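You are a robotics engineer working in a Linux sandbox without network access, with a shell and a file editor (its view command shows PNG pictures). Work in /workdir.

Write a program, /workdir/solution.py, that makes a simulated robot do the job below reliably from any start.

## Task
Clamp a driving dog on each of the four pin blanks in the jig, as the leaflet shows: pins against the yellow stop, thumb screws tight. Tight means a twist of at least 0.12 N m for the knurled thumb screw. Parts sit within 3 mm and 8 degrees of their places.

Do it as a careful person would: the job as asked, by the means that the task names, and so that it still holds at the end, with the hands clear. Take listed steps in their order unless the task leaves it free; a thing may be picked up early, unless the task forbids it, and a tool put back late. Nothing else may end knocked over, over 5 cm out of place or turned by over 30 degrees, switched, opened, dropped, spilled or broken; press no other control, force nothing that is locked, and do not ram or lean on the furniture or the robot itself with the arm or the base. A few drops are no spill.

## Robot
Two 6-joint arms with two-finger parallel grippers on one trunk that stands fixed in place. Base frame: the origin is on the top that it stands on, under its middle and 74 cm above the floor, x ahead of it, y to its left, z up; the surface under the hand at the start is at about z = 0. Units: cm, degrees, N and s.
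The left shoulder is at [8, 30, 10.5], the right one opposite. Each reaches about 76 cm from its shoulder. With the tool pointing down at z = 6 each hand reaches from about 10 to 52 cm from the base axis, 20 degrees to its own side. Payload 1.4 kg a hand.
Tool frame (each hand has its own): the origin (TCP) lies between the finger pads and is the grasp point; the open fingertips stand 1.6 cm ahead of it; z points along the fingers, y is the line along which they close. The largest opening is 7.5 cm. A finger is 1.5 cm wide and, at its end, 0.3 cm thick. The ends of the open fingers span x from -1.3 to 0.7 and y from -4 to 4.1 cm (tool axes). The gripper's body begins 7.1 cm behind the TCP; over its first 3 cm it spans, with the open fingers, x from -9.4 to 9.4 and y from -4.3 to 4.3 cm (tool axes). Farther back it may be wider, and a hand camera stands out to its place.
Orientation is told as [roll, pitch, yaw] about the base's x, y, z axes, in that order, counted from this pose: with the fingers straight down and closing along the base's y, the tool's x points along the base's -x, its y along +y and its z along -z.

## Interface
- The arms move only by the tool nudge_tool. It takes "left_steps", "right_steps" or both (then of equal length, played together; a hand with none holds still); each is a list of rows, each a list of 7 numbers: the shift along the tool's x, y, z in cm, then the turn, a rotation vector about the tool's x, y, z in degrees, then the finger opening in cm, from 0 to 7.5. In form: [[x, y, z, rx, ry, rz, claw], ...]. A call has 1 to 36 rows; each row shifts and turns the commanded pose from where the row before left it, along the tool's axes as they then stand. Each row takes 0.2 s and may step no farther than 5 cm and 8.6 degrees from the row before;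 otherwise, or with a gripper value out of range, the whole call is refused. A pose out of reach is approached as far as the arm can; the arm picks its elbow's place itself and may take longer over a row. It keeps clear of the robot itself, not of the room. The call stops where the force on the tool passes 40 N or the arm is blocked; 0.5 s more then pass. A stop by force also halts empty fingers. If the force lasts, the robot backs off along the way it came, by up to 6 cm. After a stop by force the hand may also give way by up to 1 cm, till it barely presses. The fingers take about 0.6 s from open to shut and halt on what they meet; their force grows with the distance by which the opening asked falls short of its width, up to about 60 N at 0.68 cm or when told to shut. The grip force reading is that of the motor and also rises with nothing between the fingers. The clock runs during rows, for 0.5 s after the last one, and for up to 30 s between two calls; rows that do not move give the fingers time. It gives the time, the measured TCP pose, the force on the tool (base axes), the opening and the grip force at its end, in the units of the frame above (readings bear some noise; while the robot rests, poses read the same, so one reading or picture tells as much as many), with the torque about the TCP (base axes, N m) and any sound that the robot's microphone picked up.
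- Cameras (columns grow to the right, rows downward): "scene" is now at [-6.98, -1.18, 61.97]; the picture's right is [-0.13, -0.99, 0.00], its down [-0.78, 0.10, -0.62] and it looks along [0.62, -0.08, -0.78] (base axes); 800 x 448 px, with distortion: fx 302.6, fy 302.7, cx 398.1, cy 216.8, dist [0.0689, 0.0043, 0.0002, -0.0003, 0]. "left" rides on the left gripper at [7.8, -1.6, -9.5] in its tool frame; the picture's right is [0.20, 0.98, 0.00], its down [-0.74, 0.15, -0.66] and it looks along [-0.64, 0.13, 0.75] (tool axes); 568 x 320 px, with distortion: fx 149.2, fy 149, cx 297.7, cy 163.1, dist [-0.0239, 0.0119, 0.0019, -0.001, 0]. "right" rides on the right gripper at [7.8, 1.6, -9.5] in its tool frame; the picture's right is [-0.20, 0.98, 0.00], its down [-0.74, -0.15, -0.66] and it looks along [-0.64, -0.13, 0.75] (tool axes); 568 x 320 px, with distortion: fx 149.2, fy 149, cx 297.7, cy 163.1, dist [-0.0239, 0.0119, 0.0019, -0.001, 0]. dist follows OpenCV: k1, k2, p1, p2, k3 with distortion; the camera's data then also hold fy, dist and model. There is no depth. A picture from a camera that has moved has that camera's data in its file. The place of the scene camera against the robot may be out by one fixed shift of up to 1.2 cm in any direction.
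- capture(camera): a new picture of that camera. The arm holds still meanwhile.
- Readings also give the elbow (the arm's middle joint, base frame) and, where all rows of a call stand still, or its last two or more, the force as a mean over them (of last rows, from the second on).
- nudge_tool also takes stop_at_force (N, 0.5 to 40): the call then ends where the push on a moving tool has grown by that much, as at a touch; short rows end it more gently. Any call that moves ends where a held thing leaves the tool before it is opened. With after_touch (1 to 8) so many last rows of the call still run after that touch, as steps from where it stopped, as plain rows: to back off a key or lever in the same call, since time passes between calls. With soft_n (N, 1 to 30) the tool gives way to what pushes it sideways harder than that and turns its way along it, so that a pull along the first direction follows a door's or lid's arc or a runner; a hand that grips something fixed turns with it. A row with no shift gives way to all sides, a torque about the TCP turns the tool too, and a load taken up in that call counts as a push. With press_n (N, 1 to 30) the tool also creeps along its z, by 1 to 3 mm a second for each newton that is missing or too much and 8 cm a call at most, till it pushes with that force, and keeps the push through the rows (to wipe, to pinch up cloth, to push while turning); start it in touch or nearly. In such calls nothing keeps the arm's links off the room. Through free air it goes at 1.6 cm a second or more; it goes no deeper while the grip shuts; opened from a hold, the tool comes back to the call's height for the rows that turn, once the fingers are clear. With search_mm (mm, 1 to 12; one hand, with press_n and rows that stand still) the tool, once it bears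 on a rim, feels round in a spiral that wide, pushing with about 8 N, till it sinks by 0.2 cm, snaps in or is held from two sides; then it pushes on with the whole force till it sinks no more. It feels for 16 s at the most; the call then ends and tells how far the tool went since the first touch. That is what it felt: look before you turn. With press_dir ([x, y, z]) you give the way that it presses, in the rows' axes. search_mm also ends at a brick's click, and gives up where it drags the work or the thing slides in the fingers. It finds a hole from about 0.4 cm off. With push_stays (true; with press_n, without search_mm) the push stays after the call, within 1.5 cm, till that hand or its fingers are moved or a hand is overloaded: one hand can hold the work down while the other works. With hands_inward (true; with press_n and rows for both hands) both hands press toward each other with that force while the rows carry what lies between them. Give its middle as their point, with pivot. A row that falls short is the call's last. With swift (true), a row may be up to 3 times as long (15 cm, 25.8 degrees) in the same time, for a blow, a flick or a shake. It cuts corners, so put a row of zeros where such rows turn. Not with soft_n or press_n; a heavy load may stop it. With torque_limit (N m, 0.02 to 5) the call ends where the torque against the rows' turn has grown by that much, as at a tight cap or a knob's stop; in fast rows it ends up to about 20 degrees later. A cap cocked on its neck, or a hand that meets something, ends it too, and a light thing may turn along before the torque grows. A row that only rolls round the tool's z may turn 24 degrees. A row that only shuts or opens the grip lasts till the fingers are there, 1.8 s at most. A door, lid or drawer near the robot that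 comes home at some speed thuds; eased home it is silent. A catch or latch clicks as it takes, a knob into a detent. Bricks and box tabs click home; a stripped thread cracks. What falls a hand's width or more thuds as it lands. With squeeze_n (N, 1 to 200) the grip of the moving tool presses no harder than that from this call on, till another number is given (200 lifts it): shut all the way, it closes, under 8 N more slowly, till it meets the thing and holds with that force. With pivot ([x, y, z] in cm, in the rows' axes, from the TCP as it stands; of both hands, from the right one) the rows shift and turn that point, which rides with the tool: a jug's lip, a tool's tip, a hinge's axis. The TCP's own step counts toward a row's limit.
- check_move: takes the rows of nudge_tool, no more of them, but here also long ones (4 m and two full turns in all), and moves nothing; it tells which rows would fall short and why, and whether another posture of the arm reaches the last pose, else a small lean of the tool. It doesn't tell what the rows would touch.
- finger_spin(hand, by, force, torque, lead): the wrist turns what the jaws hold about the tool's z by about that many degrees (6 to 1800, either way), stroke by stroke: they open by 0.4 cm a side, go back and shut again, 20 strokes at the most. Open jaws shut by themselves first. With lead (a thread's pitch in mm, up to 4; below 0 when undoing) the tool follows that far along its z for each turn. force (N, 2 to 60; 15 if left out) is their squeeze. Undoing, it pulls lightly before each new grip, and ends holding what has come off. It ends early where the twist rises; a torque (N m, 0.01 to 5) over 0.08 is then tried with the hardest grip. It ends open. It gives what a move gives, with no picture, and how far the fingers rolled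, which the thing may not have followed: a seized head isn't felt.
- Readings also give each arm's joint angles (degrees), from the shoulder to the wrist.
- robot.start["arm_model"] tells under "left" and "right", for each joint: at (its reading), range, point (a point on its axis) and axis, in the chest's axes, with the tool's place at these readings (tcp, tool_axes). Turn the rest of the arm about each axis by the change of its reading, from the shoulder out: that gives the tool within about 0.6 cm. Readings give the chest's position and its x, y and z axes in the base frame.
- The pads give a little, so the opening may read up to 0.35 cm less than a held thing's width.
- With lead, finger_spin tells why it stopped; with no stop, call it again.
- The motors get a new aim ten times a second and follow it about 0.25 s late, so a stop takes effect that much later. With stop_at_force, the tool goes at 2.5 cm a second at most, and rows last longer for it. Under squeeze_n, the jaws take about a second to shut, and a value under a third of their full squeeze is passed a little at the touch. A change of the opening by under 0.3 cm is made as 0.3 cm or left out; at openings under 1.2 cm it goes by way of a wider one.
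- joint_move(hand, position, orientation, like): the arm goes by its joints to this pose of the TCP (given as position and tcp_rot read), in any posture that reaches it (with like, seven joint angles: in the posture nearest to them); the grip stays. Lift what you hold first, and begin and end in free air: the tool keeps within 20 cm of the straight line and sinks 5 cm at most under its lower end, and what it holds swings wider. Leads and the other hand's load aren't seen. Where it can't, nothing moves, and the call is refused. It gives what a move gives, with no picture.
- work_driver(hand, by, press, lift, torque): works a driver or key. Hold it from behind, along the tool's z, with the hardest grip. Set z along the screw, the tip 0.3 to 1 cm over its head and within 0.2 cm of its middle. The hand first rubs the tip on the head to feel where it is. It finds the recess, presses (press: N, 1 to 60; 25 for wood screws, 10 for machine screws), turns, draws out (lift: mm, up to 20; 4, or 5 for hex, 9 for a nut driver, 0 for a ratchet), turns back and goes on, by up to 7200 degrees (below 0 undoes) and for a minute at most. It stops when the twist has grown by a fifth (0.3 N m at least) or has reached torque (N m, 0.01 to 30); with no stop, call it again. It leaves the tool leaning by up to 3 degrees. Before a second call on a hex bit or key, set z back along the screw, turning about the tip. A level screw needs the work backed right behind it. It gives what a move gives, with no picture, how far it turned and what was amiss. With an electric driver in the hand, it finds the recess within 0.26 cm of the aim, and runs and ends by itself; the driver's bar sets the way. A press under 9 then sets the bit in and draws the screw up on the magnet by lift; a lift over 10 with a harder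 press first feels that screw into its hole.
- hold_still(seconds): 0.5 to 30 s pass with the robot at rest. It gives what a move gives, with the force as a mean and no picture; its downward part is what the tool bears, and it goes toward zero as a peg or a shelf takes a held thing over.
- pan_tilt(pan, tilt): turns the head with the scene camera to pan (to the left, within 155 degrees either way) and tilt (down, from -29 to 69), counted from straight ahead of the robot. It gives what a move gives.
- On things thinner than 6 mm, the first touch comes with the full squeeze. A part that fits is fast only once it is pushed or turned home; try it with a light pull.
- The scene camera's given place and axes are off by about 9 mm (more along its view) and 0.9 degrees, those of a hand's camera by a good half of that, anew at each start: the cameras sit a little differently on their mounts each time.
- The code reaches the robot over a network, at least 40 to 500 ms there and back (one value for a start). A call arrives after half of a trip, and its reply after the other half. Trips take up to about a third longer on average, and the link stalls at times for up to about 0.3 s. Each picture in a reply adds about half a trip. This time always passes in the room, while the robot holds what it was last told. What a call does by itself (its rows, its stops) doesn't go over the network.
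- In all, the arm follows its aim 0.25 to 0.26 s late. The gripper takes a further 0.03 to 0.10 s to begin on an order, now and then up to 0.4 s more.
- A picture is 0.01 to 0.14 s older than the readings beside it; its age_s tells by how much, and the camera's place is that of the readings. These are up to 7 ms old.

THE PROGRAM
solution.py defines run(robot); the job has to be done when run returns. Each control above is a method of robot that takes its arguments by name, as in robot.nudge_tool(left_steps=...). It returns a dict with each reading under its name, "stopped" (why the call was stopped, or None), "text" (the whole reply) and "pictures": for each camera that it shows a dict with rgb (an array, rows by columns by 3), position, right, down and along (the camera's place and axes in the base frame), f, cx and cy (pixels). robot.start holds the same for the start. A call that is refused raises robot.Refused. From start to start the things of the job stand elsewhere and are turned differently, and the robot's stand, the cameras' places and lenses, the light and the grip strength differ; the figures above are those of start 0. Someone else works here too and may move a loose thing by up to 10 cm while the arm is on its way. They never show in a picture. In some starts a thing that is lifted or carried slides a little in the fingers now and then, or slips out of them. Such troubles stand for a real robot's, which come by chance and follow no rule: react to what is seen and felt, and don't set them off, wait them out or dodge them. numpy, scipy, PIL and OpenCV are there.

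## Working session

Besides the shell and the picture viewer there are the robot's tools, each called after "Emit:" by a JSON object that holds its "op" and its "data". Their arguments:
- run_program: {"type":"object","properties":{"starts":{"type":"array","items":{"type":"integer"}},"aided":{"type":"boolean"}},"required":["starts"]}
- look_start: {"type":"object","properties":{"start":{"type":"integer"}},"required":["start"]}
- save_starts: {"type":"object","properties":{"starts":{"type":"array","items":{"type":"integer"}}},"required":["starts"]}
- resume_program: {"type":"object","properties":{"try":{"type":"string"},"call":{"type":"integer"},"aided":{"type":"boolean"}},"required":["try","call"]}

Start 0 reads:
clock: 0.0
left_position: [39.78, 29.43, 11.69]
left_tcp_rot: [-0.7, 0.1, 0.3]
left_ft_force: [0.3, -0.8, -0.4]
left_moment: [-0.03, -0.02, 0.03]
left_width: 7.5
left_gripper_force: 0.0
left_joint angles: [0.5, 24.8, 0.0, 76.2, 79.2, 89.3, 0.8]
left_elbow: [19.11, 29.91, 34.51]
right_position: [38.82, -22.02, 12.44]
right_tcp_rot: [0.6, 0.8, 0.3]
right_ft_force: [-0.4, -0.7, -0.5]
right_moment: [0.01, -0.01, -0.02]
right_width: 7.5
right_gripper_force: 0.0
right_joint angles: [11.9, 25.1, 0.0, 74.1, 81.5, 89.3, 11.5]
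right_elbow: [18.9, -27.31, 34.41]
chest position: [-0.01, 0.01, 10.5]
chest axes: [[1.0, 0.0, 0.0], [0.0, 1.0, 0.0], [0.0, 0.0, 1.0]]
head pan, tilt: [-7.5, 51.5]
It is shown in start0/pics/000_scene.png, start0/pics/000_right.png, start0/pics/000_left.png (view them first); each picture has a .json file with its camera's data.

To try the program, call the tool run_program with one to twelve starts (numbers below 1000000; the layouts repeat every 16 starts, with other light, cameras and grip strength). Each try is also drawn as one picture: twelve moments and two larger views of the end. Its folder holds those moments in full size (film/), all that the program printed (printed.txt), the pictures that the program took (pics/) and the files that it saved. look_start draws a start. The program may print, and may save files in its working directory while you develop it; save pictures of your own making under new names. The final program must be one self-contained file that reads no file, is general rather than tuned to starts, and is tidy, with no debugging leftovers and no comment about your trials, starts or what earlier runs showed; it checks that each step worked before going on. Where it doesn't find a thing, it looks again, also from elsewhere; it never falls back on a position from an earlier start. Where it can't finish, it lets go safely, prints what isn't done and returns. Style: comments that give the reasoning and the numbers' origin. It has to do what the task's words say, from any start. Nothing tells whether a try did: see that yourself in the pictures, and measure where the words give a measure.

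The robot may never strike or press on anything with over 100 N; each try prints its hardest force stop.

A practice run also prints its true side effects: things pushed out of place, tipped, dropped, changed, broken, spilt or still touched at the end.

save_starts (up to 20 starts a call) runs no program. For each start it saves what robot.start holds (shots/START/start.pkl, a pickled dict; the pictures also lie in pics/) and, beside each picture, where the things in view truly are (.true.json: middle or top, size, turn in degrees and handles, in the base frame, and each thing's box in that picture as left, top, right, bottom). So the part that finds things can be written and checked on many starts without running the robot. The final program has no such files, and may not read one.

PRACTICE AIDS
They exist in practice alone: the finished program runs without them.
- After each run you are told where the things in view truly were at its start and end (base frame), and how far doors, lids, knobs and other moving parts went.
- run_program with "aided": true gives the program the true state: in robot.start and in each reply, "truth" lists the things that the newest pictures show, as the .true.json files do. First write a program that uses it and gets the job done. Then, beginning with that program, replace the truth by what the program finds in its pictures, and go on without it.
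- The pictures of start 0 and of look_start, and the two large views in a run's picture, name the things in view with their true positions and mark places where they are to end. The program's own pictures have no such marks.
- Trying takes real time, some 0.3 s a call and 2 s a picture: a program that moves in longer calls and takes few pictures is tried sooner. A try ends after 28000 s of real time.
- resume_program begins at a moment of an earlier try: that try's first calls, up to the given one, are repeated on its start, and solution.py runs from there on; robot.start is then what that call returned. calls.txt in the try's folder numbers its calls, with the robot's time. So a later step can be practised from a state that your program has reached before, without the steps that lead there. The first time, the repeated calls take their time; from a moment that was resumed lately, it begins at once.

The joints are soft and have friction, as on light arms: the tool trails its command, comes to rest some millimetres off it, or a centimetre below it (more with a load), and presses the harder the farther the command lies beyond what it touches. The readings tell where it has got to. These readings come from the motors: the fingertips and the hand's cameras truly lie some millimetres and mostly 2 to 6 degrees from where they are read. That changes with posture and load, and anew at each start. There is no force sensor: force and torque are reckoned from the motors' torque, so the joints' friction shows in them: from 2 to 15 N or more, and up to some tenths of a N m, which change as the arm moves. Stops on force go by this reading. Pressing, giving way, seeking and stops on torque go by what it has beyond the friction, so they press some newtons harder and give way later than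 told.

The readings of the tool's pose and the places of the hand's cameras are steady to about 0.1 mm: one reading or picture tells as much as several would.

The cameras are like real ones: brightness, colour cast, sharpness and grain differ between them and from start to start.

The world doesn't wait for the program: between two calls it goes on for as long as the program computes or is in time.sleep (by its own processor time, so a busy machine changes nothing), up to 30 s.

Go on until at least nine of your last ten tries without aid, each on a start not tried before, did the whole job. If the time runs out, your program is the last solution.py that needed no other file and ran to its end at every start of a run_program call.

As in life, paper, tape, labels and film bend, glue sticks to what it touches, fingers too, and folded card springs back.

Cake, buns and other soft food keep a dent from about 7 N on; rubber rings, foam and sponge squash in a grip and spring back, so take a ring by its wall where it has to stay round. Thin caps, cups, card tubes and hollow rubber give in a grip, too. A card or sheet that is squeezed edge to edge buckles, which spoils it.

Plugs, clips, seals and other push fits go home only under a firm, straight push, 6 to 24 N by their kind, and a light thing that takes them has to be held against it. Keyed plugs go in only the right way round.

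```bash
cd /workdir; ls -laR . | head -50; for f in start0/pics/*.json; do echo $f; cat $f; echo; done; nproc; python3 -V
```

```text
.:
total 16
drwxr-xr-x  4 agent agent 4096 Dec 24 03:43 .
drwxr-xr-x 22 root  root  4096 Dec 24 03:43 ..
drwxr-xr-x  2 agent agent 4096 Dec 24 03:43 pics
drwxr-xr-x  3 agent agent 4096 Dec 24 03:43 start0

./pics:
total 8
drwxr-xr-x 2 agent agent 4096 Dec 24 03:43 .
drwxr-xr-x 4 agent agent 4096 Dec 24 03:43 ..

./start0:
total 12
drwxr-xr-x 3 agent agent 4096 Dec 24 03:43 .
drwxr-xr-x 4 agent agent 4096 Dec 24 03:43 ..
drwxr-xr-x 2 agent agent 4096 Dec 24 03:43 pics

./start0/pics:
total 992
drwxr-xr-x 2 agent agent   4096 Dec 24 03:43 .
drwxr-xr-x 3 agent agent   4096 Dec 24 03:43 ..
-rw-r--r-- 1 agent agent    274 Jan  1  1970 000_left.json
-rw-r--r-- 1 agent agent 212777 Jan  1  1970 000_left.png
-rw-r--r-- 1 agent agent    273 Jan  1  1970 000_right.json
-rw-r--r-- 1 agent agent 234342 Jan  1  1970 000_right.png
-rw-r--r-- 1 agent agent    273 Jan  1  1970 000_scene.json
-rw-r--r-- 1 agent agent 542054 Jan  1  1970 000_scene.png
start0/pics/000_left.json
{"position": [32.05, 27.89, 21.29], "right": [-0.2072, 0.9782, -0.0138], "down": [0.7379, 0.1655, 0.6543], "along": [0.6423, 0.1253, -0.7561], "f": 149.2, "cx": 297.7, "cy": 163.1, "fy": 149.0, "dist": [-0.0239, 0.0119, 0.0019, -0.001, 0], "model": "radial", "age_s": 0.031}
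start0/pics/000_right.json
{"position": [31.2, -20.52, 22.09], "right": [0.1975, 0.9803, 0.0064], "down": [0.7468, -0.1546, 0.6468], "along": [0.6351, -0.123, -0.7626], "f": 149.2, "cx": 297.7, "cy": 163.1, "fy": 149.0, "dist": [-0.0239, 0.0119, 0.0019, -0.001, 0], "model": "radial", "age_s": 0.013}
start0/pics/000_scene.json
{"position": [-6.98, -1.18, 61.97], "right": [-0.1297, -0.9916, 0.0], "down": [-0.7762, 0.1015, -0.6223], "along": [0.617, -0.0807, -0.7828], "f": 302.6, "cx": 398.1, "cy": 216.8, "fy": 302.7, "dist": [0.0689, 0.0043, 0.0002, -0.0003, 0], "model": "radial", "age_s": 0.038}
2
Python 3.13.15
```

View /workdir/start0/pics/000_scene.png

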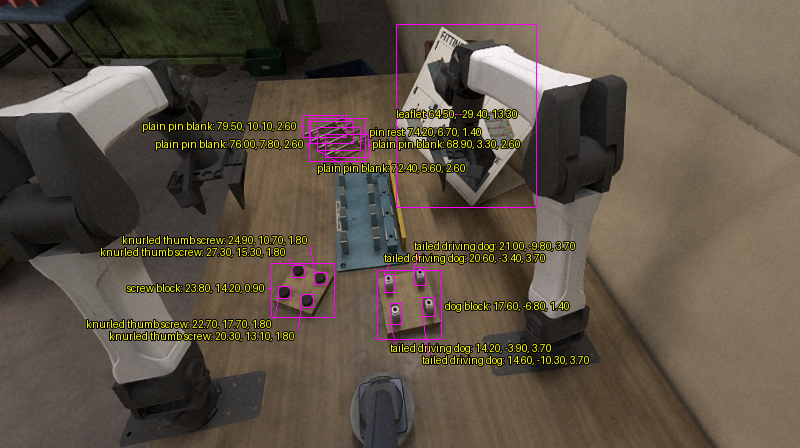

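View /workdir/start0/pics/000_right.png

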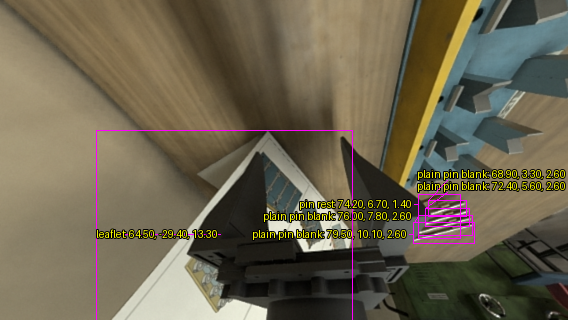

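View /workdir/start0/pics/000_left.png

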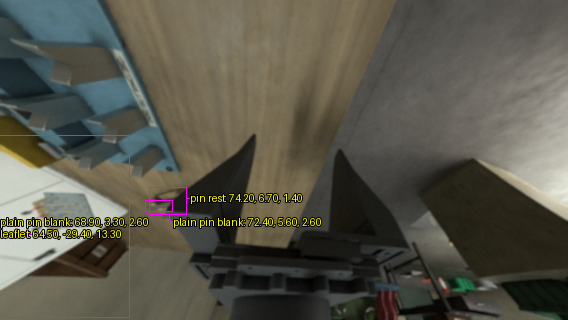

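Emit:
{"op": "save_starts", "data": {"starts": [0,1,2,3,4,5,6,7,8,9,10,11,12,13,14,15]}}

```text
shots/0: start.pkl, pics/000_scene.true.json, pics/000_right.true.json, pics/000_left.true.json
shots/1: start.pkl, pics/000_scene.true.json, pics/000_right.true.json, pics/000_left.true.json
shots/2: start.pkl, pics/000_scene.true.json, pics/000_right.true.json, pics/000_left.true.json
shots/3: start.pkl, pics/000_scene.true.json, pics/000_right.true.json, pics/000_left.true.json
shots/4: start.pkl, pics/000_scene.true.json, pics/000_right.true.json, pics/000_left.true.json
shots/5: start.pkl, pics/000_scene.true.json, pics/000_right.true.json, pics/000_left.true.json
shots/6: start.pkl, pics/000_scene.true.json, pics/000_right.true.json, pics/000_left.true.json
shots/7: start.pkl, pics/000_scene.true.json, pics/000_right.true.json, pics/000_left.true.json
shots/8: start.pkl, pics/000_scene.true.json, pics/000_right.true.json, pics/000_left.true.json
shots/9: start.pkl, pics/000_scene.true.json, pics/000_right.true.json, pics/000_left.true.json
shots/10: start.pkl, pics/000_scene.true.json, pics/000_right.true.json, pics/000_left.true.json
shots/11: start.pkl, pics/000_scene.true.json, pics/000_right.true.json, pics/000_left.true.json
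shots/12: start.pkl, pics/000_scene.true.json, pics/000_right.true.json, pics/000_left.true.json
shots/13: start.pkl, pics/000_scene.true.json, pics/000_right.true.json, pics/000_left.true.json
shots/14: start.pkl, pics/000_scene.true.json, pics/000_right.true.json, pics/000_left.true.json
shots/15: start.pkl, pics/000_scene.true.json, pics/000_right.true.json, pics/000_left.true.json
```

```bash
cd /workdir; ls shots/0 shots/0/pics; cat shots/0/pics/000_scene.true.json; echo; python3 -c "
import pickle
d=pickle.load(open('shots/0/start.pkl','rb'))
for k,v in d.items():
    if k=='pictures':
        for c,p in v.items(): print(c,{a:(b if a!='rgb' else b.shape) for a,b in p.items()})
    else: print(k,':',v)
"; pip list 2>/dev/null
```

```text
shots/0:
pics
start.pkl

shots/0/pics:
000_left.json
000_left.png
000_left.true.json
000_right.json
000_right.png
000_right.true.json
000_scene.json
000_scene.png
000_scene.true.json
{"time_s": 0.0, "things": [{"name": "tailed driving dog", "centre": [20.6, -3.4, 3.7], "size": [3.1, 1.4, 6.5], "yaw": -176.0, "tilt": 0, "foot_top_z": [0.4, 6.9], "box": [384, 274, 394, 292]}, {"name": "plain pin blank", "centre": [79.5, 10.1, 2.6], "size": [1.2, 15.0, 1.2], "yaw": -148.0, "tilt": 0, "foot_top_z": [2.0, 3.2], "box": [303, 115, 346, 137]}, {"name": "tailed driving dog", "centre": [14.2, -3.9, 3.7], "size": [3.1, 1.4, 6.5], "yaw": -176.0, "tilt": 0, "foot_top_z": [0.4, 6.9], "box": [390, 303, 401, 324]}, {"name": "plain pin blank", "centre": [76.0, 7.8, 2.6], "size": [1.2, 15.0, 1.2], "yaw": -148.0, "tilt": 0, "foot_top_z": [2.0, 3.2], "box": [310, 121, 353, 143]}, {"name": "tailed driving dog", "centre": [21.0, -9.8, 3.7], "size": [3.1, 1.4, 6.5], "yaw": -176.0, "tilt": 0, "foot_top_z": [0.4, 6.9], "box": [414, 267, 425, 285]}, {"name":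 "plain pin blank", "centre": [72.4, 5.6, 2.6], "size": [1.2, 15.0, 1.2], "yaw": -148.0, "tilt": 0, "foot_top_z": [2.0, 3.2], "box": [317, 127, 360, 150]}, {"name": "tailed driving dog", "centre": [14.6, -10.3, 3.7], "size": [3.1, 1.4, 6.5], "yaw": -176.0, "tilt": 0, "foot_top_z": [0.4, 6.9], "box": [422, 297, 434, 316]}, {"name": "plain pin blank", "centre": [68.9, 3.3, 2.6], "size": [1.2, 15.0, 1.2], "yaw": -148.0, "tilt": 0, "foot_top_z": [2.0, 3.2], "box": [325, 134, 368, 157]}, {"name": "knurled thumb screw", "centre": [27.3, 15.3, 1.8], "size": [2.2, 2.2, 2.8], "yaw": 152.0, "tilt": 0, "foot_top_z": [0.4, 3.2], "box": [292, 265, 304, 277]}, {"name": "knurled thumb screw", "centre": [22.7, 17.7, 1.8], "size": [2.2, 2.2, 2.8], "yaw": 152.0, "tilt": 0, "foot_top_z": [0.4, 3.2], "box": [278, 286, 290, 298]}, {"name": "knurled thumb screw", "centre": [24.9, 10.7, 1.8], "size": [2.2, 2.2, 2.8], "yaw": 152.0, "tilt": 0, "foot_top_z": [0.4, 3.2], "box": [314, 272, 326, 284]}, {"name": "knurled thumb screw", "centre": [20.3, 13.1, 1.8], "size": [2.2, 2.2, 2.8], "yaw": 152.0, "tilt": 0, "foot_top_z": [0.4, 3.2], "box": [301, 294, 313, 307]}, {"name": "screw block", "centre": [23.8, 14.2, 0.9], "size": [9.0, 9.0, 1.7], "yaw": 152.0, "tilt": 0, "foot_top_z": [0.0, 1.7], "box": [271, 263, 334, 317]}, {"name": "leaflet", "centre": [64.5, -29.4, 13.3], "size": [42.0, 19.3, 26.5], "yaw": -159.0, "tilt": 0, "foot_top_z": [0.0, 26.5], "box": [396, 24, 536, 207]}, {"name": "dog block", "centre": [17.6, -6.8, 1.4], "size": [11.5, 10.5, 2.8], "yaw": -176.0, "tilt": 0, "foot_top_z": [0.0, 2.8], "box": [377, 270, 441, 339]}, {"name": "pin rest", "centre": [74.2, 6.7, 1.4], "size": [16.4, 10.0, 2.7], "yaw": -148.0, "tilt": 0, "foot_top_z": [0.0, 2.7], "box": [309, 118, 365, 161]}]}
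stopped : None
text : clock: 0.0
left_position: [39.78, 29.43, 11.69]
left_tcp_rot: [-0.7, 0.1, 0.3]
left_ft_force: [0.3, -0.8, -0.4]
left_moment: [-0.03, -0.02, 0.03]
left_width: 7.5
left_gripper_force: 0.0
left_joint angles: [0.5, 24.8, 0.0, 76.2, 79.2, 89.3, 0.8]
left_elbow: [19.11, 29.91, 34.51]
right_position: [38.82, -22.02, 12.44]
right_tcp_rot: [0.6, 0.8, 0.3]
right_ft_force: [-0.4, -0.7, -0.5]
right_moment: [0.01, -0.01, -0.02]
right_width: 7.5
right_gripper_force: 0.0
right_joint angles: [11.9, 25.1, 0.0, 74.1, 81.5, 89.3, 11.5]
right_elbow: [18.9, -27.31, 34.41]
chest position: [-0.01, 0.01, 10.5]
chest axes: [[1.0, 0.0, 0.0], [0.0, 1.0, 0.0], [0.0, 0.0, 1.0]]
head pan, tilt: [-7.5, 51.5]
clock : 0.0
left_position : [39.78, 29.43, 11.69]
left_tcp_rot : [-0.7, 0.1, 0.3]
left_ft_force : [0.3, -0.8, -0.4]
left_moment : [-0.03, -0.02, 0.03]
left_width : 7.5
left_gripper_force : 0.0
left_joint angles : [0.5, 24.8, 0.0, 76.2, 79.2, 89.3, 0.8]
left_elbow : [19.11, 29.91, 34.51]
right_position : [38.82, -22.02, 12.44]
right_tcp_rot : [0.6, 0.8, 0.3]
right_ft_force : [-0.4, -0.7, -0.5]
right_moment : [0.01, -0.01, -0.02]
right_width : 7.5
right_gripper_force : 0.0
right_joint angles : [11.9, 25.1, 0.0, 74.1, 81.5, 89.3, 11.5]
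right_elbow : [18.9, -27.31, 34.41]
chest position : [-0.01, 0.01, 10.5]
chest axes : [[1.0, 0.0, 0.0], [0.0, 1.0, 0.0], [0.0, 0.0, 1.0]]
head pan, tilt : [-7.5, 51.5]
scene {'position': array([-6.98, -1.18, 61.97]), 'right': array([-0.1297, -0.9916,  0.    ]), 'down': array([-0.7762,  0.1015, -0.6223]), 'along': array([ 0.617 , -0.0807, -0.7828]), 'f': 302.6, 'cx': 398.1, 'cy': 216.8, 'fy': 302.7, 'dist': array([ 0.0689,  0.0043,  0.0002, -0.0003,  0.    ]), 'model': 'radial', 'age_s': 0.038, 'rgb': (448, 800, 3)}
right {'position': array([ 31.2 , -20.52,  22.09]), 'right': array([0.1975, 0.9803, 0.0064]), 'down': array([ 0.7468, -0.1546,  0.6468]), 'along': array([ 0.6351, -0.123 , -0.7626]), 'f': 149.2, 'cx': 297.7, 'cy': 163.1, 'fy': 149.0, 'dist': array([-0.0239,  0.0119,  0.0019, -0.001 ,  0.    ]), 'model': 'radial', 'age_s': 0.013, 'rgb': (320, 568, 3)}
left {'position': array([32.05, 27.89, 21.29]), 'right': array([-0.2072,  0.9782, -0.0138]), 'down': array([0.7379, 0.1655, 0.6543]), 'along': array([ 0.6423,  0.1253, -0.7561]), 'f': 149.2, 'cx': 297.7, 'cy': 163.1, 'fy': 149.0, 'dist': array([-0.0239,  0.0119,  0.0019, -0.001 ,  0.    ]), 'model': 'radial', 'age_s': 0.031, 'rgb': (320, 568, 3)}
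arm_model : {'left': {'at': [0.52, 24.75, 0.0, 76.19, 79.19, 89.27, 0.79], 'range': [[-148.0, 173.0], [-88.0, 118.0], [0.0, 0.0], [2.0, 175.0], [-88.0, 88.0], [2.0, 178.0], [-118.0, 118.0]], 'point': [[6.0, 30.0, -4.09], [8.0, 29.98, 0.0], [8.0, 29.98, 0.0], [19.05, 29.88, 23.98], [44.25, 29.65, 25.22], [48.18, 29.62, 17.81], [44.22, 29.61, 14.29]], 'axis': [[0.0, 0.0, -1.0], [0.0091, 1.0, 0.0], [0.0, 0.0, 0.0], [0.0091, 1.0, 0.0], [0.0091, 1.0, 0.0], [1.0, -0.0091, -0.0023], [0.0024, 0.0127, 0.9999]], 'slides': [False, False, False, False, False, False, False], 'tcp': [39.79, 29.42, 1.2], 'tool_axes': [[-1.0, -0.0047, 0.0025], [-0.0047, 0.9999, -0.0127], [-0.0024, -0.0127, -0.9999]]}, 'right': {'at': [11.85, 25.06, 0.0, 74.11, 81.51, 89.28, 11.52], 'range': [[-148.0, 173.0], [-88.0, 118.0], [0.0, 0.0], [2.0, 175.0], [-88.0, 88.0], [2.0, 178.0], [-118.0, 118.0]], 'point': [[6.0, -30.0, -4.09], [7.96, -29.59, 0.0], [7.96, -29.59, 0.0], [18.9, -27.29, 23.92], [43.51, -22.13, 25.94], [47.29, -21.33, 18.49], [43.37, -22.11, 15.01]], 'axis': [[0.0, 0.0, 1.0], [-0.2054, 0.9787, 0.0], [0.0, 0.0, 0.0], [-0.2054, 0.9787, 0.0], [-0.2054, 0.9787, 0.0], [-0.9786, -0.2054, 0.0118], [-0.0141, 0.01, -0.9999]], 'slides': [False, False, False, False, False, False, False], 'tcp': [38.79, -22.01, 1.97], 'tool_axes': [[-0.9999, -0.0058, 0.0141], [-0.0056, 0.9999, 0.01], [-0.0141, 0.01, -0.9999]]}}
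```

```bash
cd /workdir; python3 -c "
import cv2,numpy as np
ims=[cv2.imread(f'shots/{i}/pics/000_scene.png') for i in range(16)]
for k in range(2):
    g=np.vstack([np.hstack(ims[k*8+r*2:k*8+r*2+2]) for r in range(4)])
    cv2.imwrite(f'/tmp/all{k}.jpg',g)
print(cv2.__version__)
import scipy; print(scipy.__version__, np.__version__)
import json
for i in range(16):
    t=json.load(open(f'shots/{i}/pics/000_scene.true.json'))['things']
    print(i,[(x['name'],x['centre'][:2],x['yaw']) for x in t if x['name'] not in ('tailed driving dog','plain pin blank','knurled thumb screw')], sorted(set((x['name'][:6],tuple(x['size'])) for x in t if x['name'] in ('tailed driving dog','plain pin blank','knurled thumb screw'))))
"
```

```text
4.12.0
1.16.1 2.3.5
0 [('screw block', [23.8, 14.2], 152.0), ('leaflet', [64.5, -29.4], -159.0), ('dog block', [17.6, -6.8], -176.0), ('pin rest', [74.2, 6.7], -148.0)] [('knurle', (2.2, 2.2, 2.8)), ('plain ', (1.2, 15.0, 1.2)), ('tailed', (3.1, 1.4, 6.5))]
1 [('pin rest', [28.6, 19.9], -83.0), ('screw block', [25.5, -41.7], -92.0), ('dog block', [37.8, -47.3], -92.0), ('brown crate', [67.0, 35.5], -87.0)] [('knurle', (2.2, 2.2, 2.8)), ('plain ', (1.2, 15.0, 1.2)), ('tailed', (3.1, 1.4, 6.5))]
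2 [('screw block', [30.0, 16.0], -163.0), ('dog block', [13.6, -9.1], -170.0), ('pin rest', [74.5, 3.5], -149.0)] [('knurle', (2.2, 2.2, 2.8)), ('plain ', (1.2, 15.0, 1.2)), ('tailed', (3.1, 1.4, 6.5))]
3 [('leaflet', [49.2, -47.6], -92.0), ('brown crate', [57.0, 15.5], -87.0), ('pin rest', [21.2, -6.9], -97.0), ('dog block', [27.4, -62.9], -73.0)] [('knurle', (2.2, 2.2, 2.8)), ('plain ', (1.2, 15.0, 1.2)), ('tailed', (3.1, 1.4, 6.5))]
4 [('pin rest', [33.4, 25.6], -73.0), ('screw block', [22.1, -40.9], -80.0), ('dog block', [37.5, -43.5], -67.0), ('brown crate', [67.0, 35.5], -87.0)] [('knurle', (2.2, 2.2, 2.8)), ('plain ', (1.2, 15.0, 1.2)), ('tailed', (3.1, 1.4, 6.5))]
5 [('pin rest', [34.7, 23.9], -82.0), ('screw block', [21.8, -43.0], -73.0), ('dog block', [36.0, -40.9], -95.0), ('brown crate', [67.0, 35.5], -87.0)] [('knurle', (2.2, 2.2, 2.8)), ('plain ', (1.2, 15.0, 1.2)), ('tailed', (3.1, 1.4, 6.5))]
6 [('leaflet', [57.2, -32.0], -87.0), ('pin rest', [34.2, -9.4], -115.0), ('brown crate', [67.0, 15.5], -87.0), ('dog block', [38.8, -62.0], -89.0)] [('knurle', (2.2, 2.2, 2.8)), ('plain ', (1.2, 15.0, 1.2)), ('tailed', (3.1, 1.4, 6.5))]
7 [('pin rest', [31.6, 22.6], -123.0), ('screw block', [18.8, -42.2], -73.0), ('dog block', [37.3, -42.3], -75.0), ('brown crate', [67.0, 35.5], -87.0)] [('knurle', (2.2, 2.2, 2.8)), ('plain ', (1.2, 15.0, 1.2)), ('tailed', (3.1, 1.4, 6.5))]
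8 [('pin rest', [26.2, 26.4], -117.0), ('screw block', [17.7, -39.7], -92.0), ('dog block', [38.3, -45.3], -77.0), ('brown crate', [67.0, 35.5], -87.0)] [('knurle', (2.2, 2.2, 2.8)), ('plain ', (1.2, 15.0, 1.2)), ('tailed', (3.1, 1.4, 6.5))]
9 [('pin rest', [28.8, 22.8], -118.0), ('screw block', [23.8, -40.8], -111.0), ('dog block', [37.7, -42.4], -102.0), ('brown crate', [67.0, 35.5], -87.0)] [('knurle', (2.2, 2.2, 2.8)), ('plain ', (1.2, 15.0, 1.2)), ('tailed', (3.1, 1.4, 6.5))]
10 [('pin rest', [31.2, 23.1], -82.0), ('screw block', [21.8, -43.4], -65.0), ('dog block', [37.2, -47.6], -98.0), ('brown crate', [67.0, 35.5], -87.0)] [('knurle', (2.2, 2.2, 2.8)), ('plain ', (1.2, 15.0, 1.2)), ('tailed', (3.1, 1.4, 6.5))]
11 [('screw block', [17.3, -42.9], -79.0), ('pin rest', [27.2, 27.6], -67.0), ('dog block', [37.3, -43.7], -107.0), ('brown crate', [67.0, 35.5], -87.0)] [('knurle', (2.2, 2.2, 2.8)), ('plain ', (1.2, 15.0, 1.2)), ('tailed', (3.1, 1.4, 6.5))]
12 [('screw block', [10.1, -59.2], -89.0), ('dog block', [27.3, -63.1], -102.0), ('brown crate', [57.0, 15.5], -87.0), ('pin rest', [20.4, -6.9], -102.0)] [('knurle', (2.2, 2.2, 2.8)), ('plain ', (1.2, 15.0, 1.2)), ('tailed', (3.1, 1.4, 6.5))]
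13 [('screw block', [21.0, -44.7], -116.0), ('pin rest', [32.7, 19.7], -100.0), ('dog block', [36.9, -41.4], -95.0), ('brown crate', [67.0, 35.5], -87.0)] [('knurle', (2.2, 2.2, 2.8)), ('plain ', (1.2, 15.0, 1.2)), ('tailed', (3.1, 1.4, 6.5))]
14 [('screw block', [22.5, 15.3], -180.0), ('dog block', [13.3, -10.1], -166.0), ('pin rest', [73.8, 11.1], -161.0)] [('knurle', (2.2, 2.2, 2.8)), ('plain ', (1.2, 15.0, 1.2)), ('tailed', (3.1, 1.4, 6.5))]
15 [('screw block', [22.2, 16.2], -172.0), ('leaflet', [54.4, -23.5], -174.0), ('dog block', [16.8, -8.8], 175.0), ('pin rest', [74.9, 13.6], 169.0)] [('knurle', (2.2, 2.2, 2.8)), ('plain ', (1.2, 15.0, 1.2)), ('tailed', (3.1, 1.4, 6.5))]
```

View /tmp/all0.jpg

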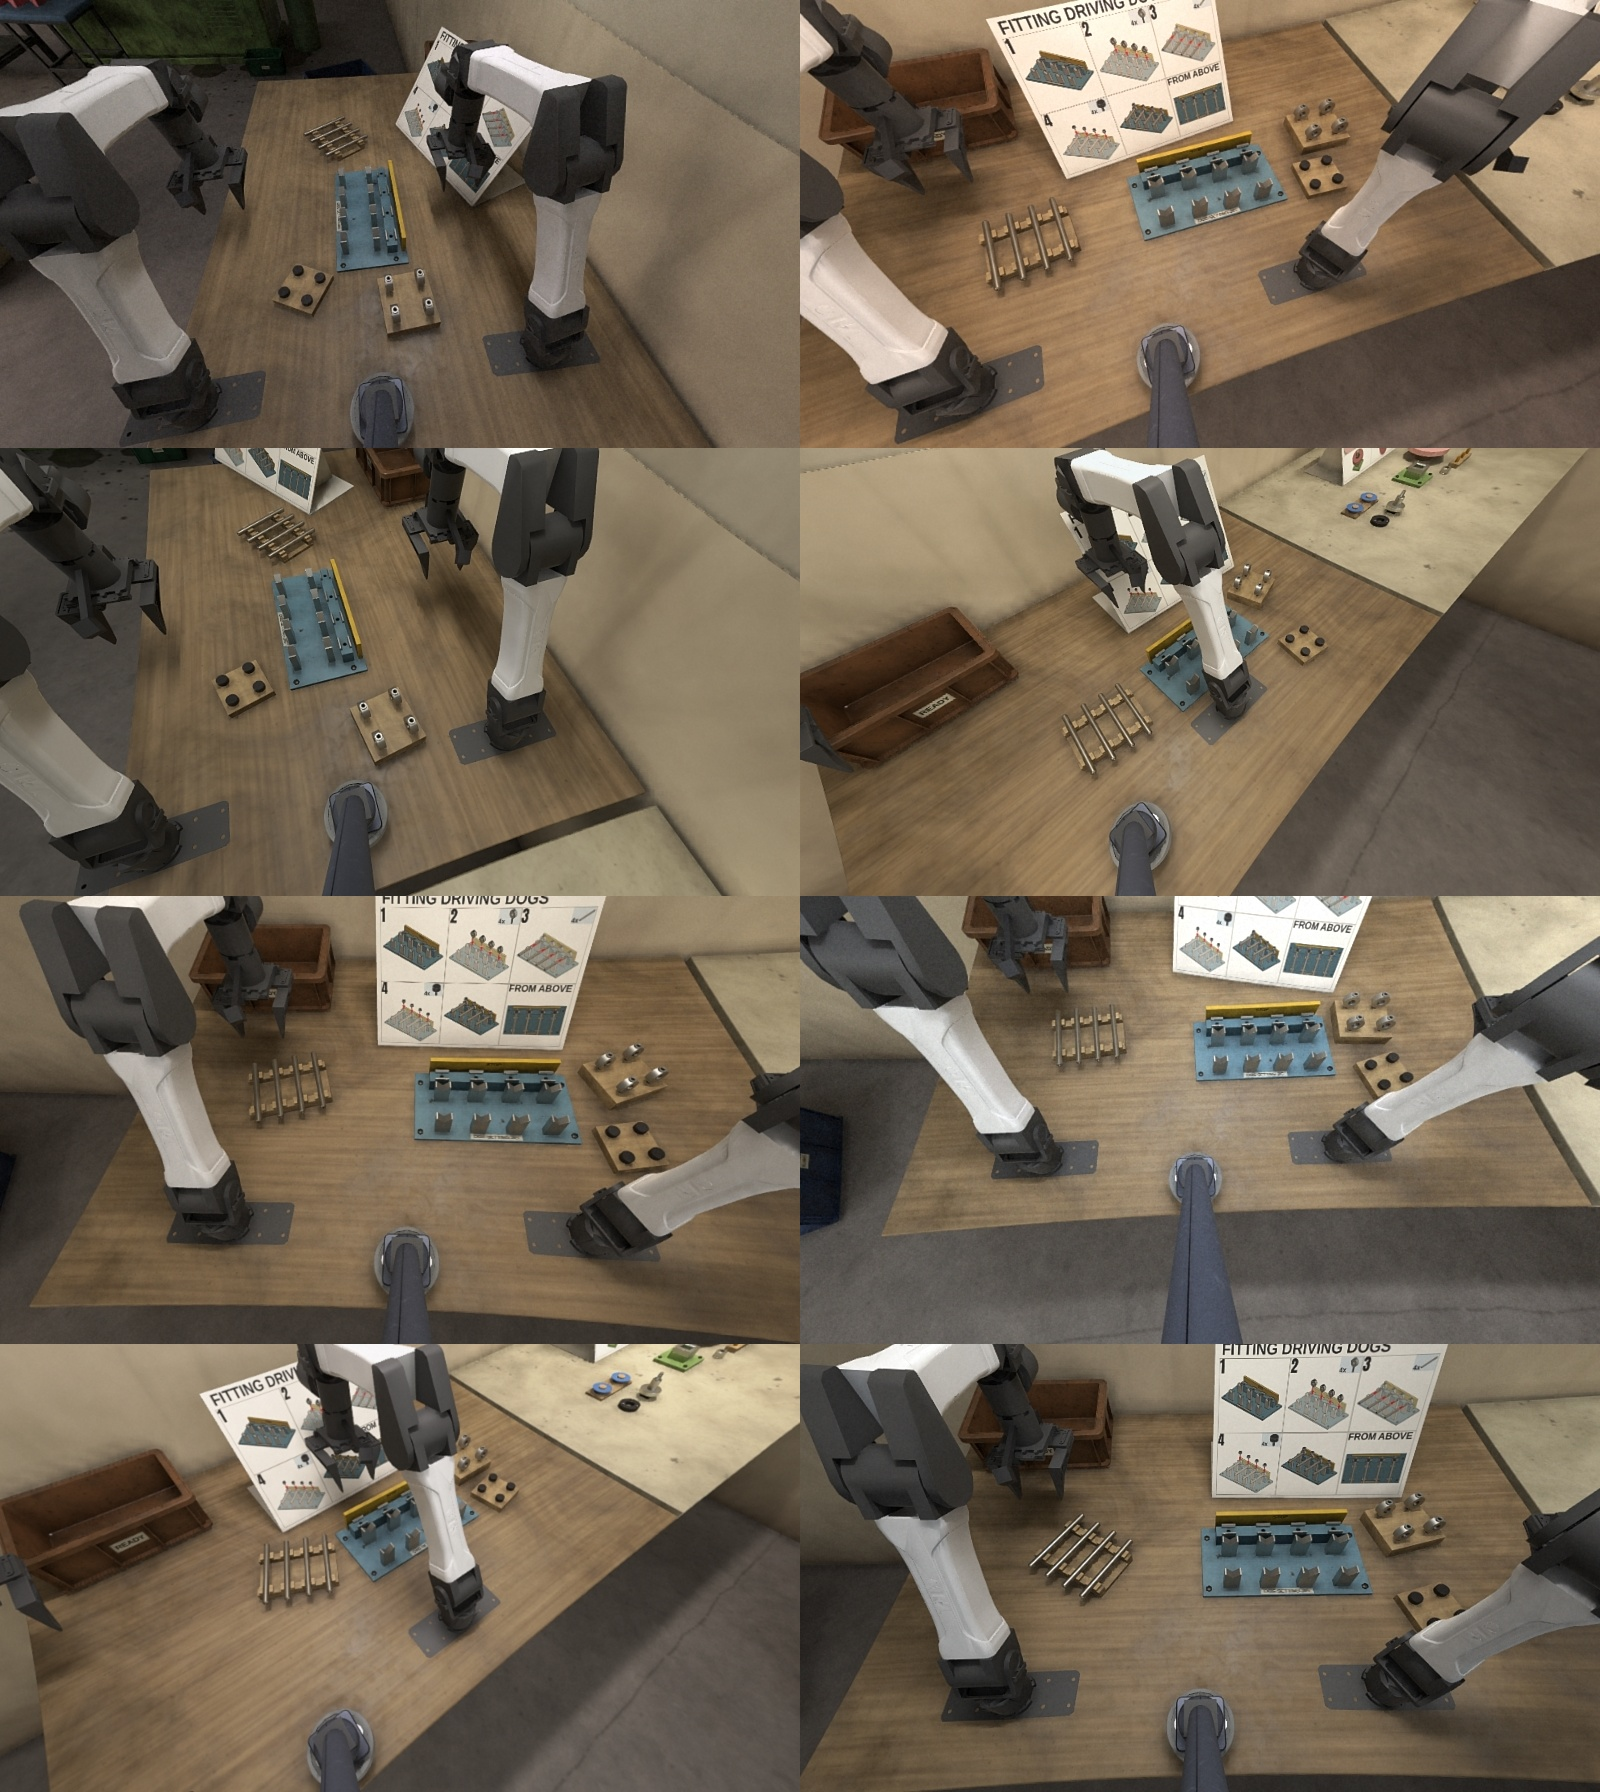

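View /tmp/all1.jpg

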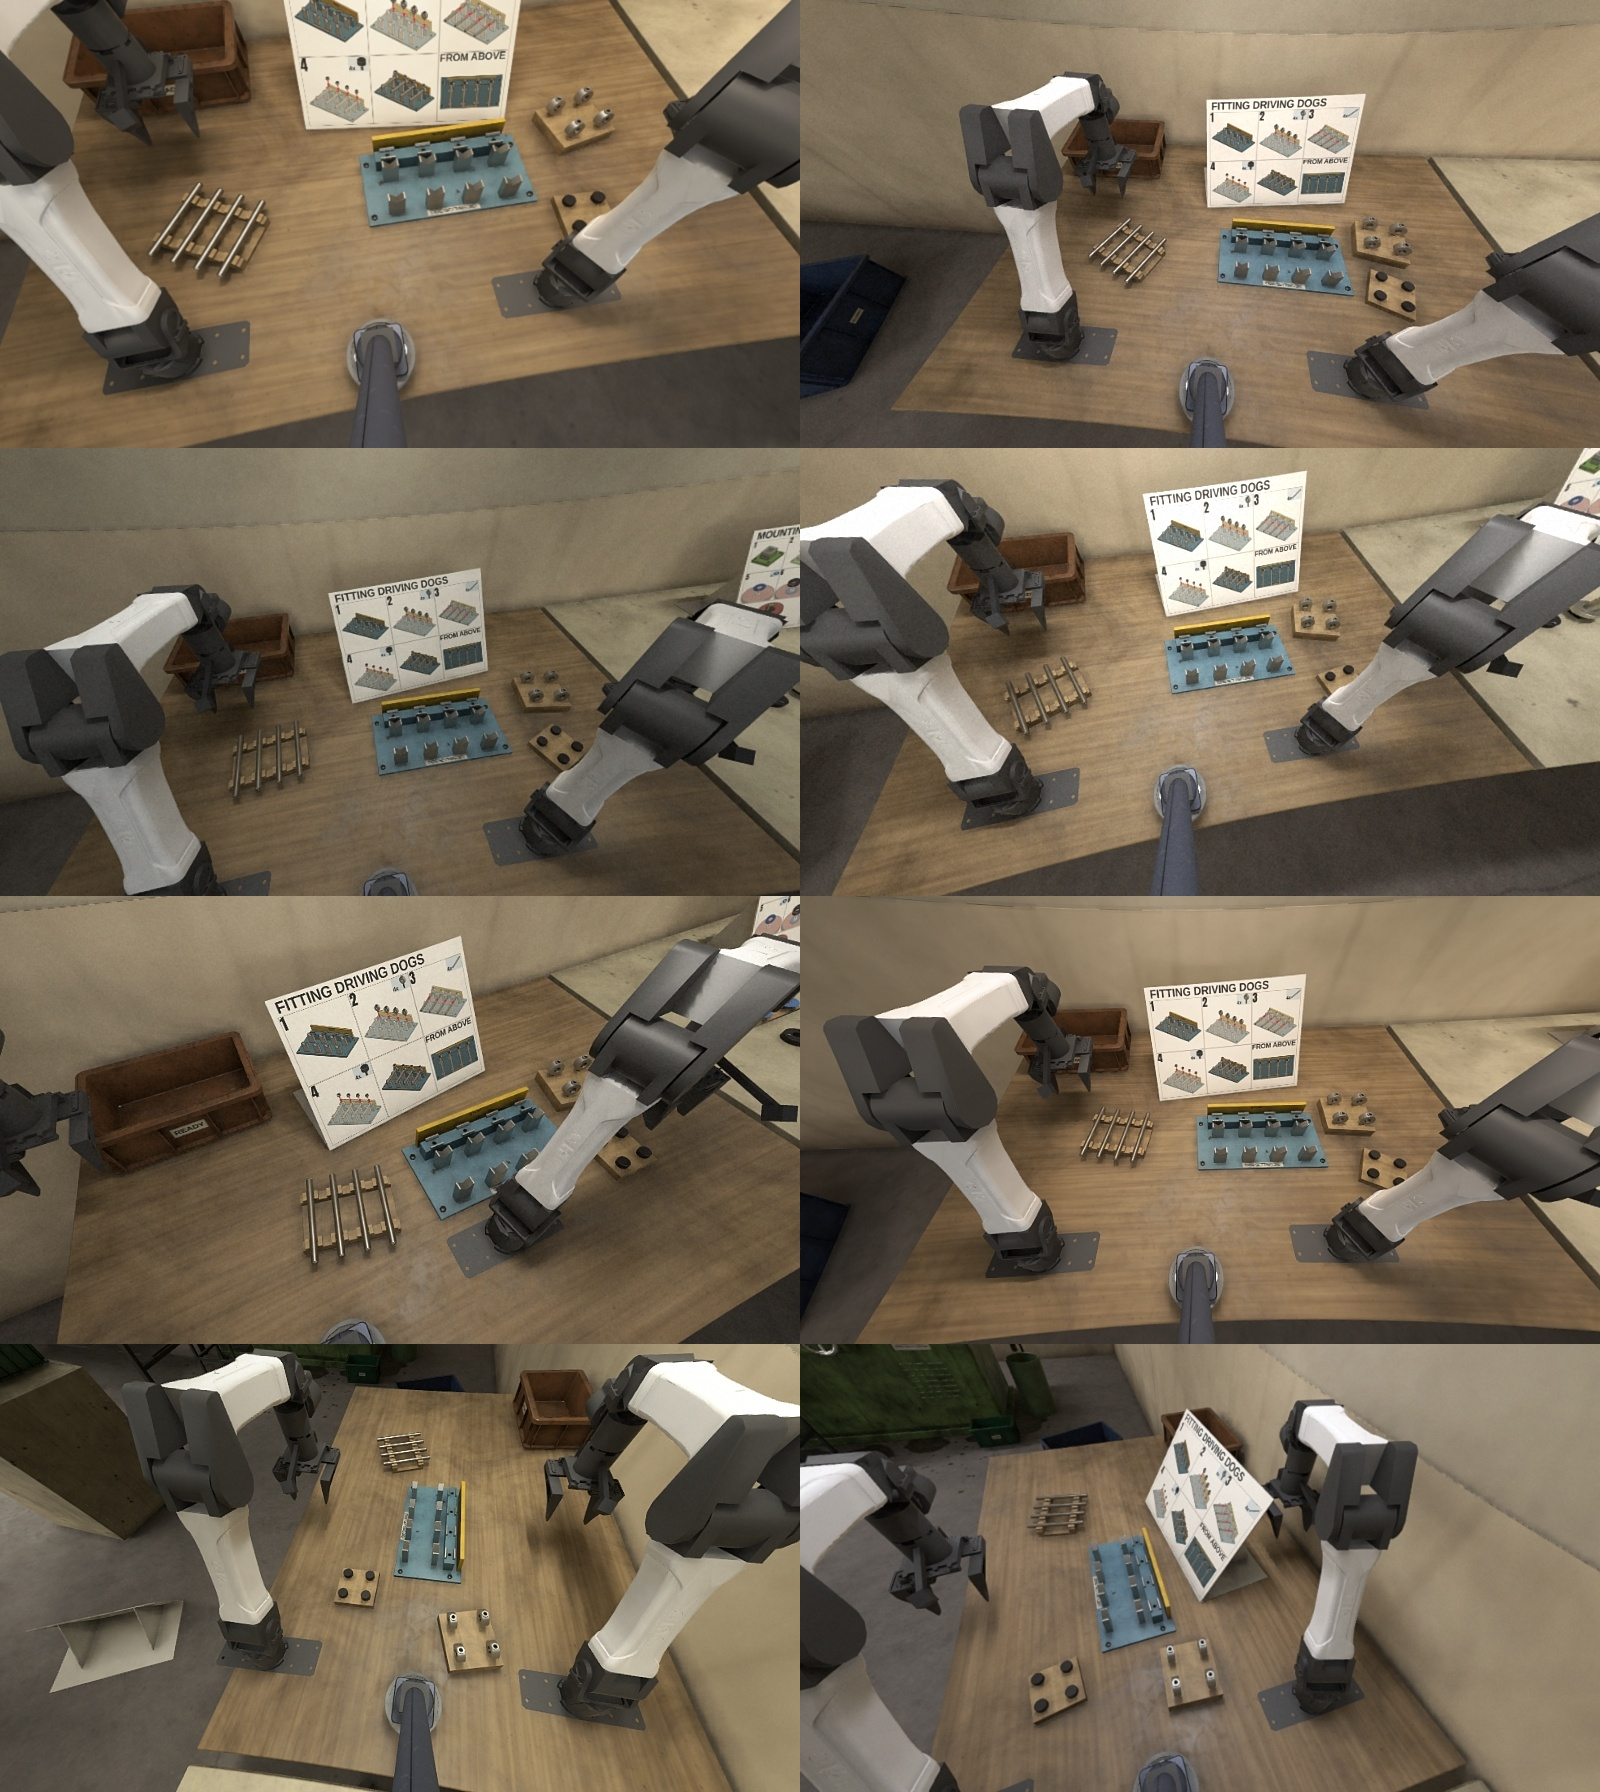

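```bash
cd /workdir; python3 -c "
import cv2,numpy as np
a=cv2.imread('shots/4/pics/000_scene.png')[0:260,360:690]
cv2.imwrite('/tmp/a.jpg',cv2.resize(a,None,fx=4.5,fy=4.5,interpolation=cv2.INTER_CUBIC))
import pickle
for i in range(16):
    d=pickle.load(open(f'shots/{i}/start.pkl','rb'))
    print(i,d['left_position'],d['left_tcp_rot'],d['right_position'],d['right_tcp_rot'],d['chest position'],d['head pan, tilt'],[ (c,p['rgb'].shape[:2],p['f'],p['model']) for c,p in d['pictures'].items()], d['pictures']['scene']['position'])
"
```

```text
0 [39.78, 29.43, 11.69] [-0.7, 0.1, 0.3] [38.82, -22.02, 12.44] [0.6, 0.8, 0.3] [-0.01, 0.01, 10.5] [-7.5, 51.5] [('scene', (448, 800), 302.6, 'radial'), ('right', (320, 568), 149.2, 'radial'), ('left', (320, 568), 149.2, 'radial')] [-6.98 -1.18 61.97]
1 [39.76, 29.45, 11.06] [-0.7, 0.3, 0.3] [15.82, -53.83, 12.46] [0.5, 1.0, -0.5] [-0.01, 0.03, 10.51] [-18.2, 59.3] [('scene', (448, 800), 327.9, 'radial'), ('right', (320, 568), 149.2, 'radial'), ('left', (320, 568), 149.2, 'radial')] [-8.4  -2.51 60.8 ]
2 [39.79, 29.38, 11.8] [-0.7, 0.0, 0.0] [39.69, -29.42, 12.54] [0.7, 0.6, -0.1] [-0.01, 0.01, 10.51] [-17.5, 57.9] [('scene', (448, 800), 333.5, 'radial'), ('right', (320, 568), 149.2, 'radial'), ('left', (320, 568), 149.2, 'radial')] [-8.17 -2.48 61.  ]
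3 [39.83, 29.46, 11.07] [-0.6, 0.0, 0.4] [39.76, -29.38, 12.79] [0.7, -0.1, -0.1] [-0.0, 0.01, 10.51] [-44.2, 56.6] [('scene', (448, 800), 276.5, 'radial'), ('right', (320, 568), 149.2, 'radial'), ('left', (320, 568), 149.2, 'radial')] [-9.98 -5.87 61.2 ]
4 [39.7, 29.44, 11.75] [-0.6, 0.3, 0.4] [15.81, -53.84, 12.47] [0.4, 0.9, -0.5] [0.03, -0.0, 10.51] [2.7, 58.1] [('scene', (448, 800), 339.9, 'radial'), ('right', (320, 568), 149.2, 'radial'), ('left', (320, 568), 149.2, 'radial')] [-7.81  0.39 60.98]
5 [39.72, 29.39, 11.79] [-0.7, 0.2, 0.1] [15.8, -53.84, 12.5] [0.3, 1.0, -0.6] [-0.0, 0.01, 10.52] [-2.8, 68.4] [('scene', (448, 800), 280.5, 'radial'), ('right', (320, 568), 149.2, 'radial'), ('left', (320, 568), 149.2, 'radial')] [-9.47 -0.32 59.64]
6 [39.8, 29.42, 11.49] [-0.6, 0.1, 0.3] [39.85, -29.46, 12.45] [0.6, 0.6, -0.3] [-0.0, 0.01, 10.49] [-36.0, 56.0] [('scene', (448, 800), 321.5, 'radial'), ('right', (320, 568), 149.2, 'radial'), ('left', (320, 568), 149.2, 'radial')] [-9.13 -4.99 61.28]
7 [39.81, 29.41, 11.28] [-0.8, 0.2, 0.2] [15.84, -53.84, 12.5] [0.4, 0.9, -0.4] [-0.0, 0.01, 10.5] [-1.8, 57.7] [('scene', (448, 800), 356.3, 'radial'), ('right', (320, 568), 149.2, 'radial'), ('left', (320, 568), 149.2, 'radial')] [-7.76 -0.25 61.03]
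8 [39.75, 29.48, 11.79] [-0.5, 0.1, 0.2] [15.86, -53.85, 12.51] [0.2, 0.8, -0.6] [-0.01, -0.02, 10.49] [-9.7, 61.6] [('scene', (448, 800), 368.2, 'radial'), ('right', (320, 568), 149.2, 'radial'), ('left', (320, 568), 149.2, 'radial')] [-8.45 -1.29 60.49]
9 [39.78, 29.48, 11.79] [-0.5, 0.1, 0.2] [15.82, -53.79, 12.45] [0.6, 0.9, -0.6] [-0.01, 0.0, 10.5] [6.2, 50.4] [('scene', (448, 800), 266.7, 'radial'), ('right', (320, 568), 149.2, 'radial'), ('left', (320, 568), 149.2, 'radial')] [-6.81  1.   62.14]
10 [39.77, 29.42, 11.74] [-0.7, 0.2, 0.3] [15.82, -53.9, 12.45] [0.3, 0.9, -0.5] [0.01, 0.01, 10.51] [-9.3, 44.3] [('scene', (448, 800), 288.3, 'radial'), ('right', (320, 568), 149.2, 'radial'), ('left', (320, 568), 149.2, 'radial')] [-6.18 -1.61 63.17]
11 [39.71, 29.48, 11.71] [-0.5, 0.3, 0.4] [15.79, -53.83, 12.44] [0.4, 1.0, -0.4] [-0.0, -0.01, 10.5] [-10.3, 57.5] [('scene', (448, 800), 270.9, 'radial'), ('right', (320, 568), 149.2, 'radial'), ('left', (320, 568), 149.2, 'radial')] [-7.86 -1.48 61.07]
12 [39.75, 29.49, 11.91] [-0.5, 0.2, 0.1] [8.53, -63.92, 12.58] [-0.4, 0.0, -0.8] [0.0, -0.0, 10.5] [-24.6, 51.1] [('scene', (448, 800), 351.0, 'radial'), ('right', (320, 568), 149.2, 'radial'), ('left', (320, 568), 149.2, 'radial')] [-7.67 -3.8  62.04]
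13 [39.85, 29.47, 12.49] [-0.4, -0.2, 0.2] [15.87, -53.83, 12.49] [0.3, 0.8, -0.6] [0.0, 0.0, 10.5] [-1.9, 51.7] [('scene', (448, 800), 270.9, 'radial'), ('right', (320, 568), 149.2, 'radial'), ('left', (320, 568), 149.2, 'radial')] [-6.94 -0.3  61.93]
14 [39.83, 29.35, 11.77] [-0.8, 0.1, 0.1] [39.81, -29.36, 12.5] [0.7, 0.6, -0.2] [0.01, 0.01, 10.5] [7.3, 56.7] [('scene', (448, 800), 278.4, 'radial'), ('right', (320, 568), 149.2, 'radial'), ('left', (320, 568), 149.2, 'radial')] [-7.68  1.06 61.18]
15 [39.77, 29.33, 12.15] [-0.8, 0.2, 0.3] [37.85, -40.76, 12.76] [0.6, -0.1, -0.9] [-0.01, 0.01, 10.49] [-18.1, 49.2] [('scene', (448, 800), 309.1, 'radial'), ('right', (320, 568), 149.2, 'radial'), ('left', (320, 568), 149.2, 'radial')] [-7.08 -2.91 62.35]
```

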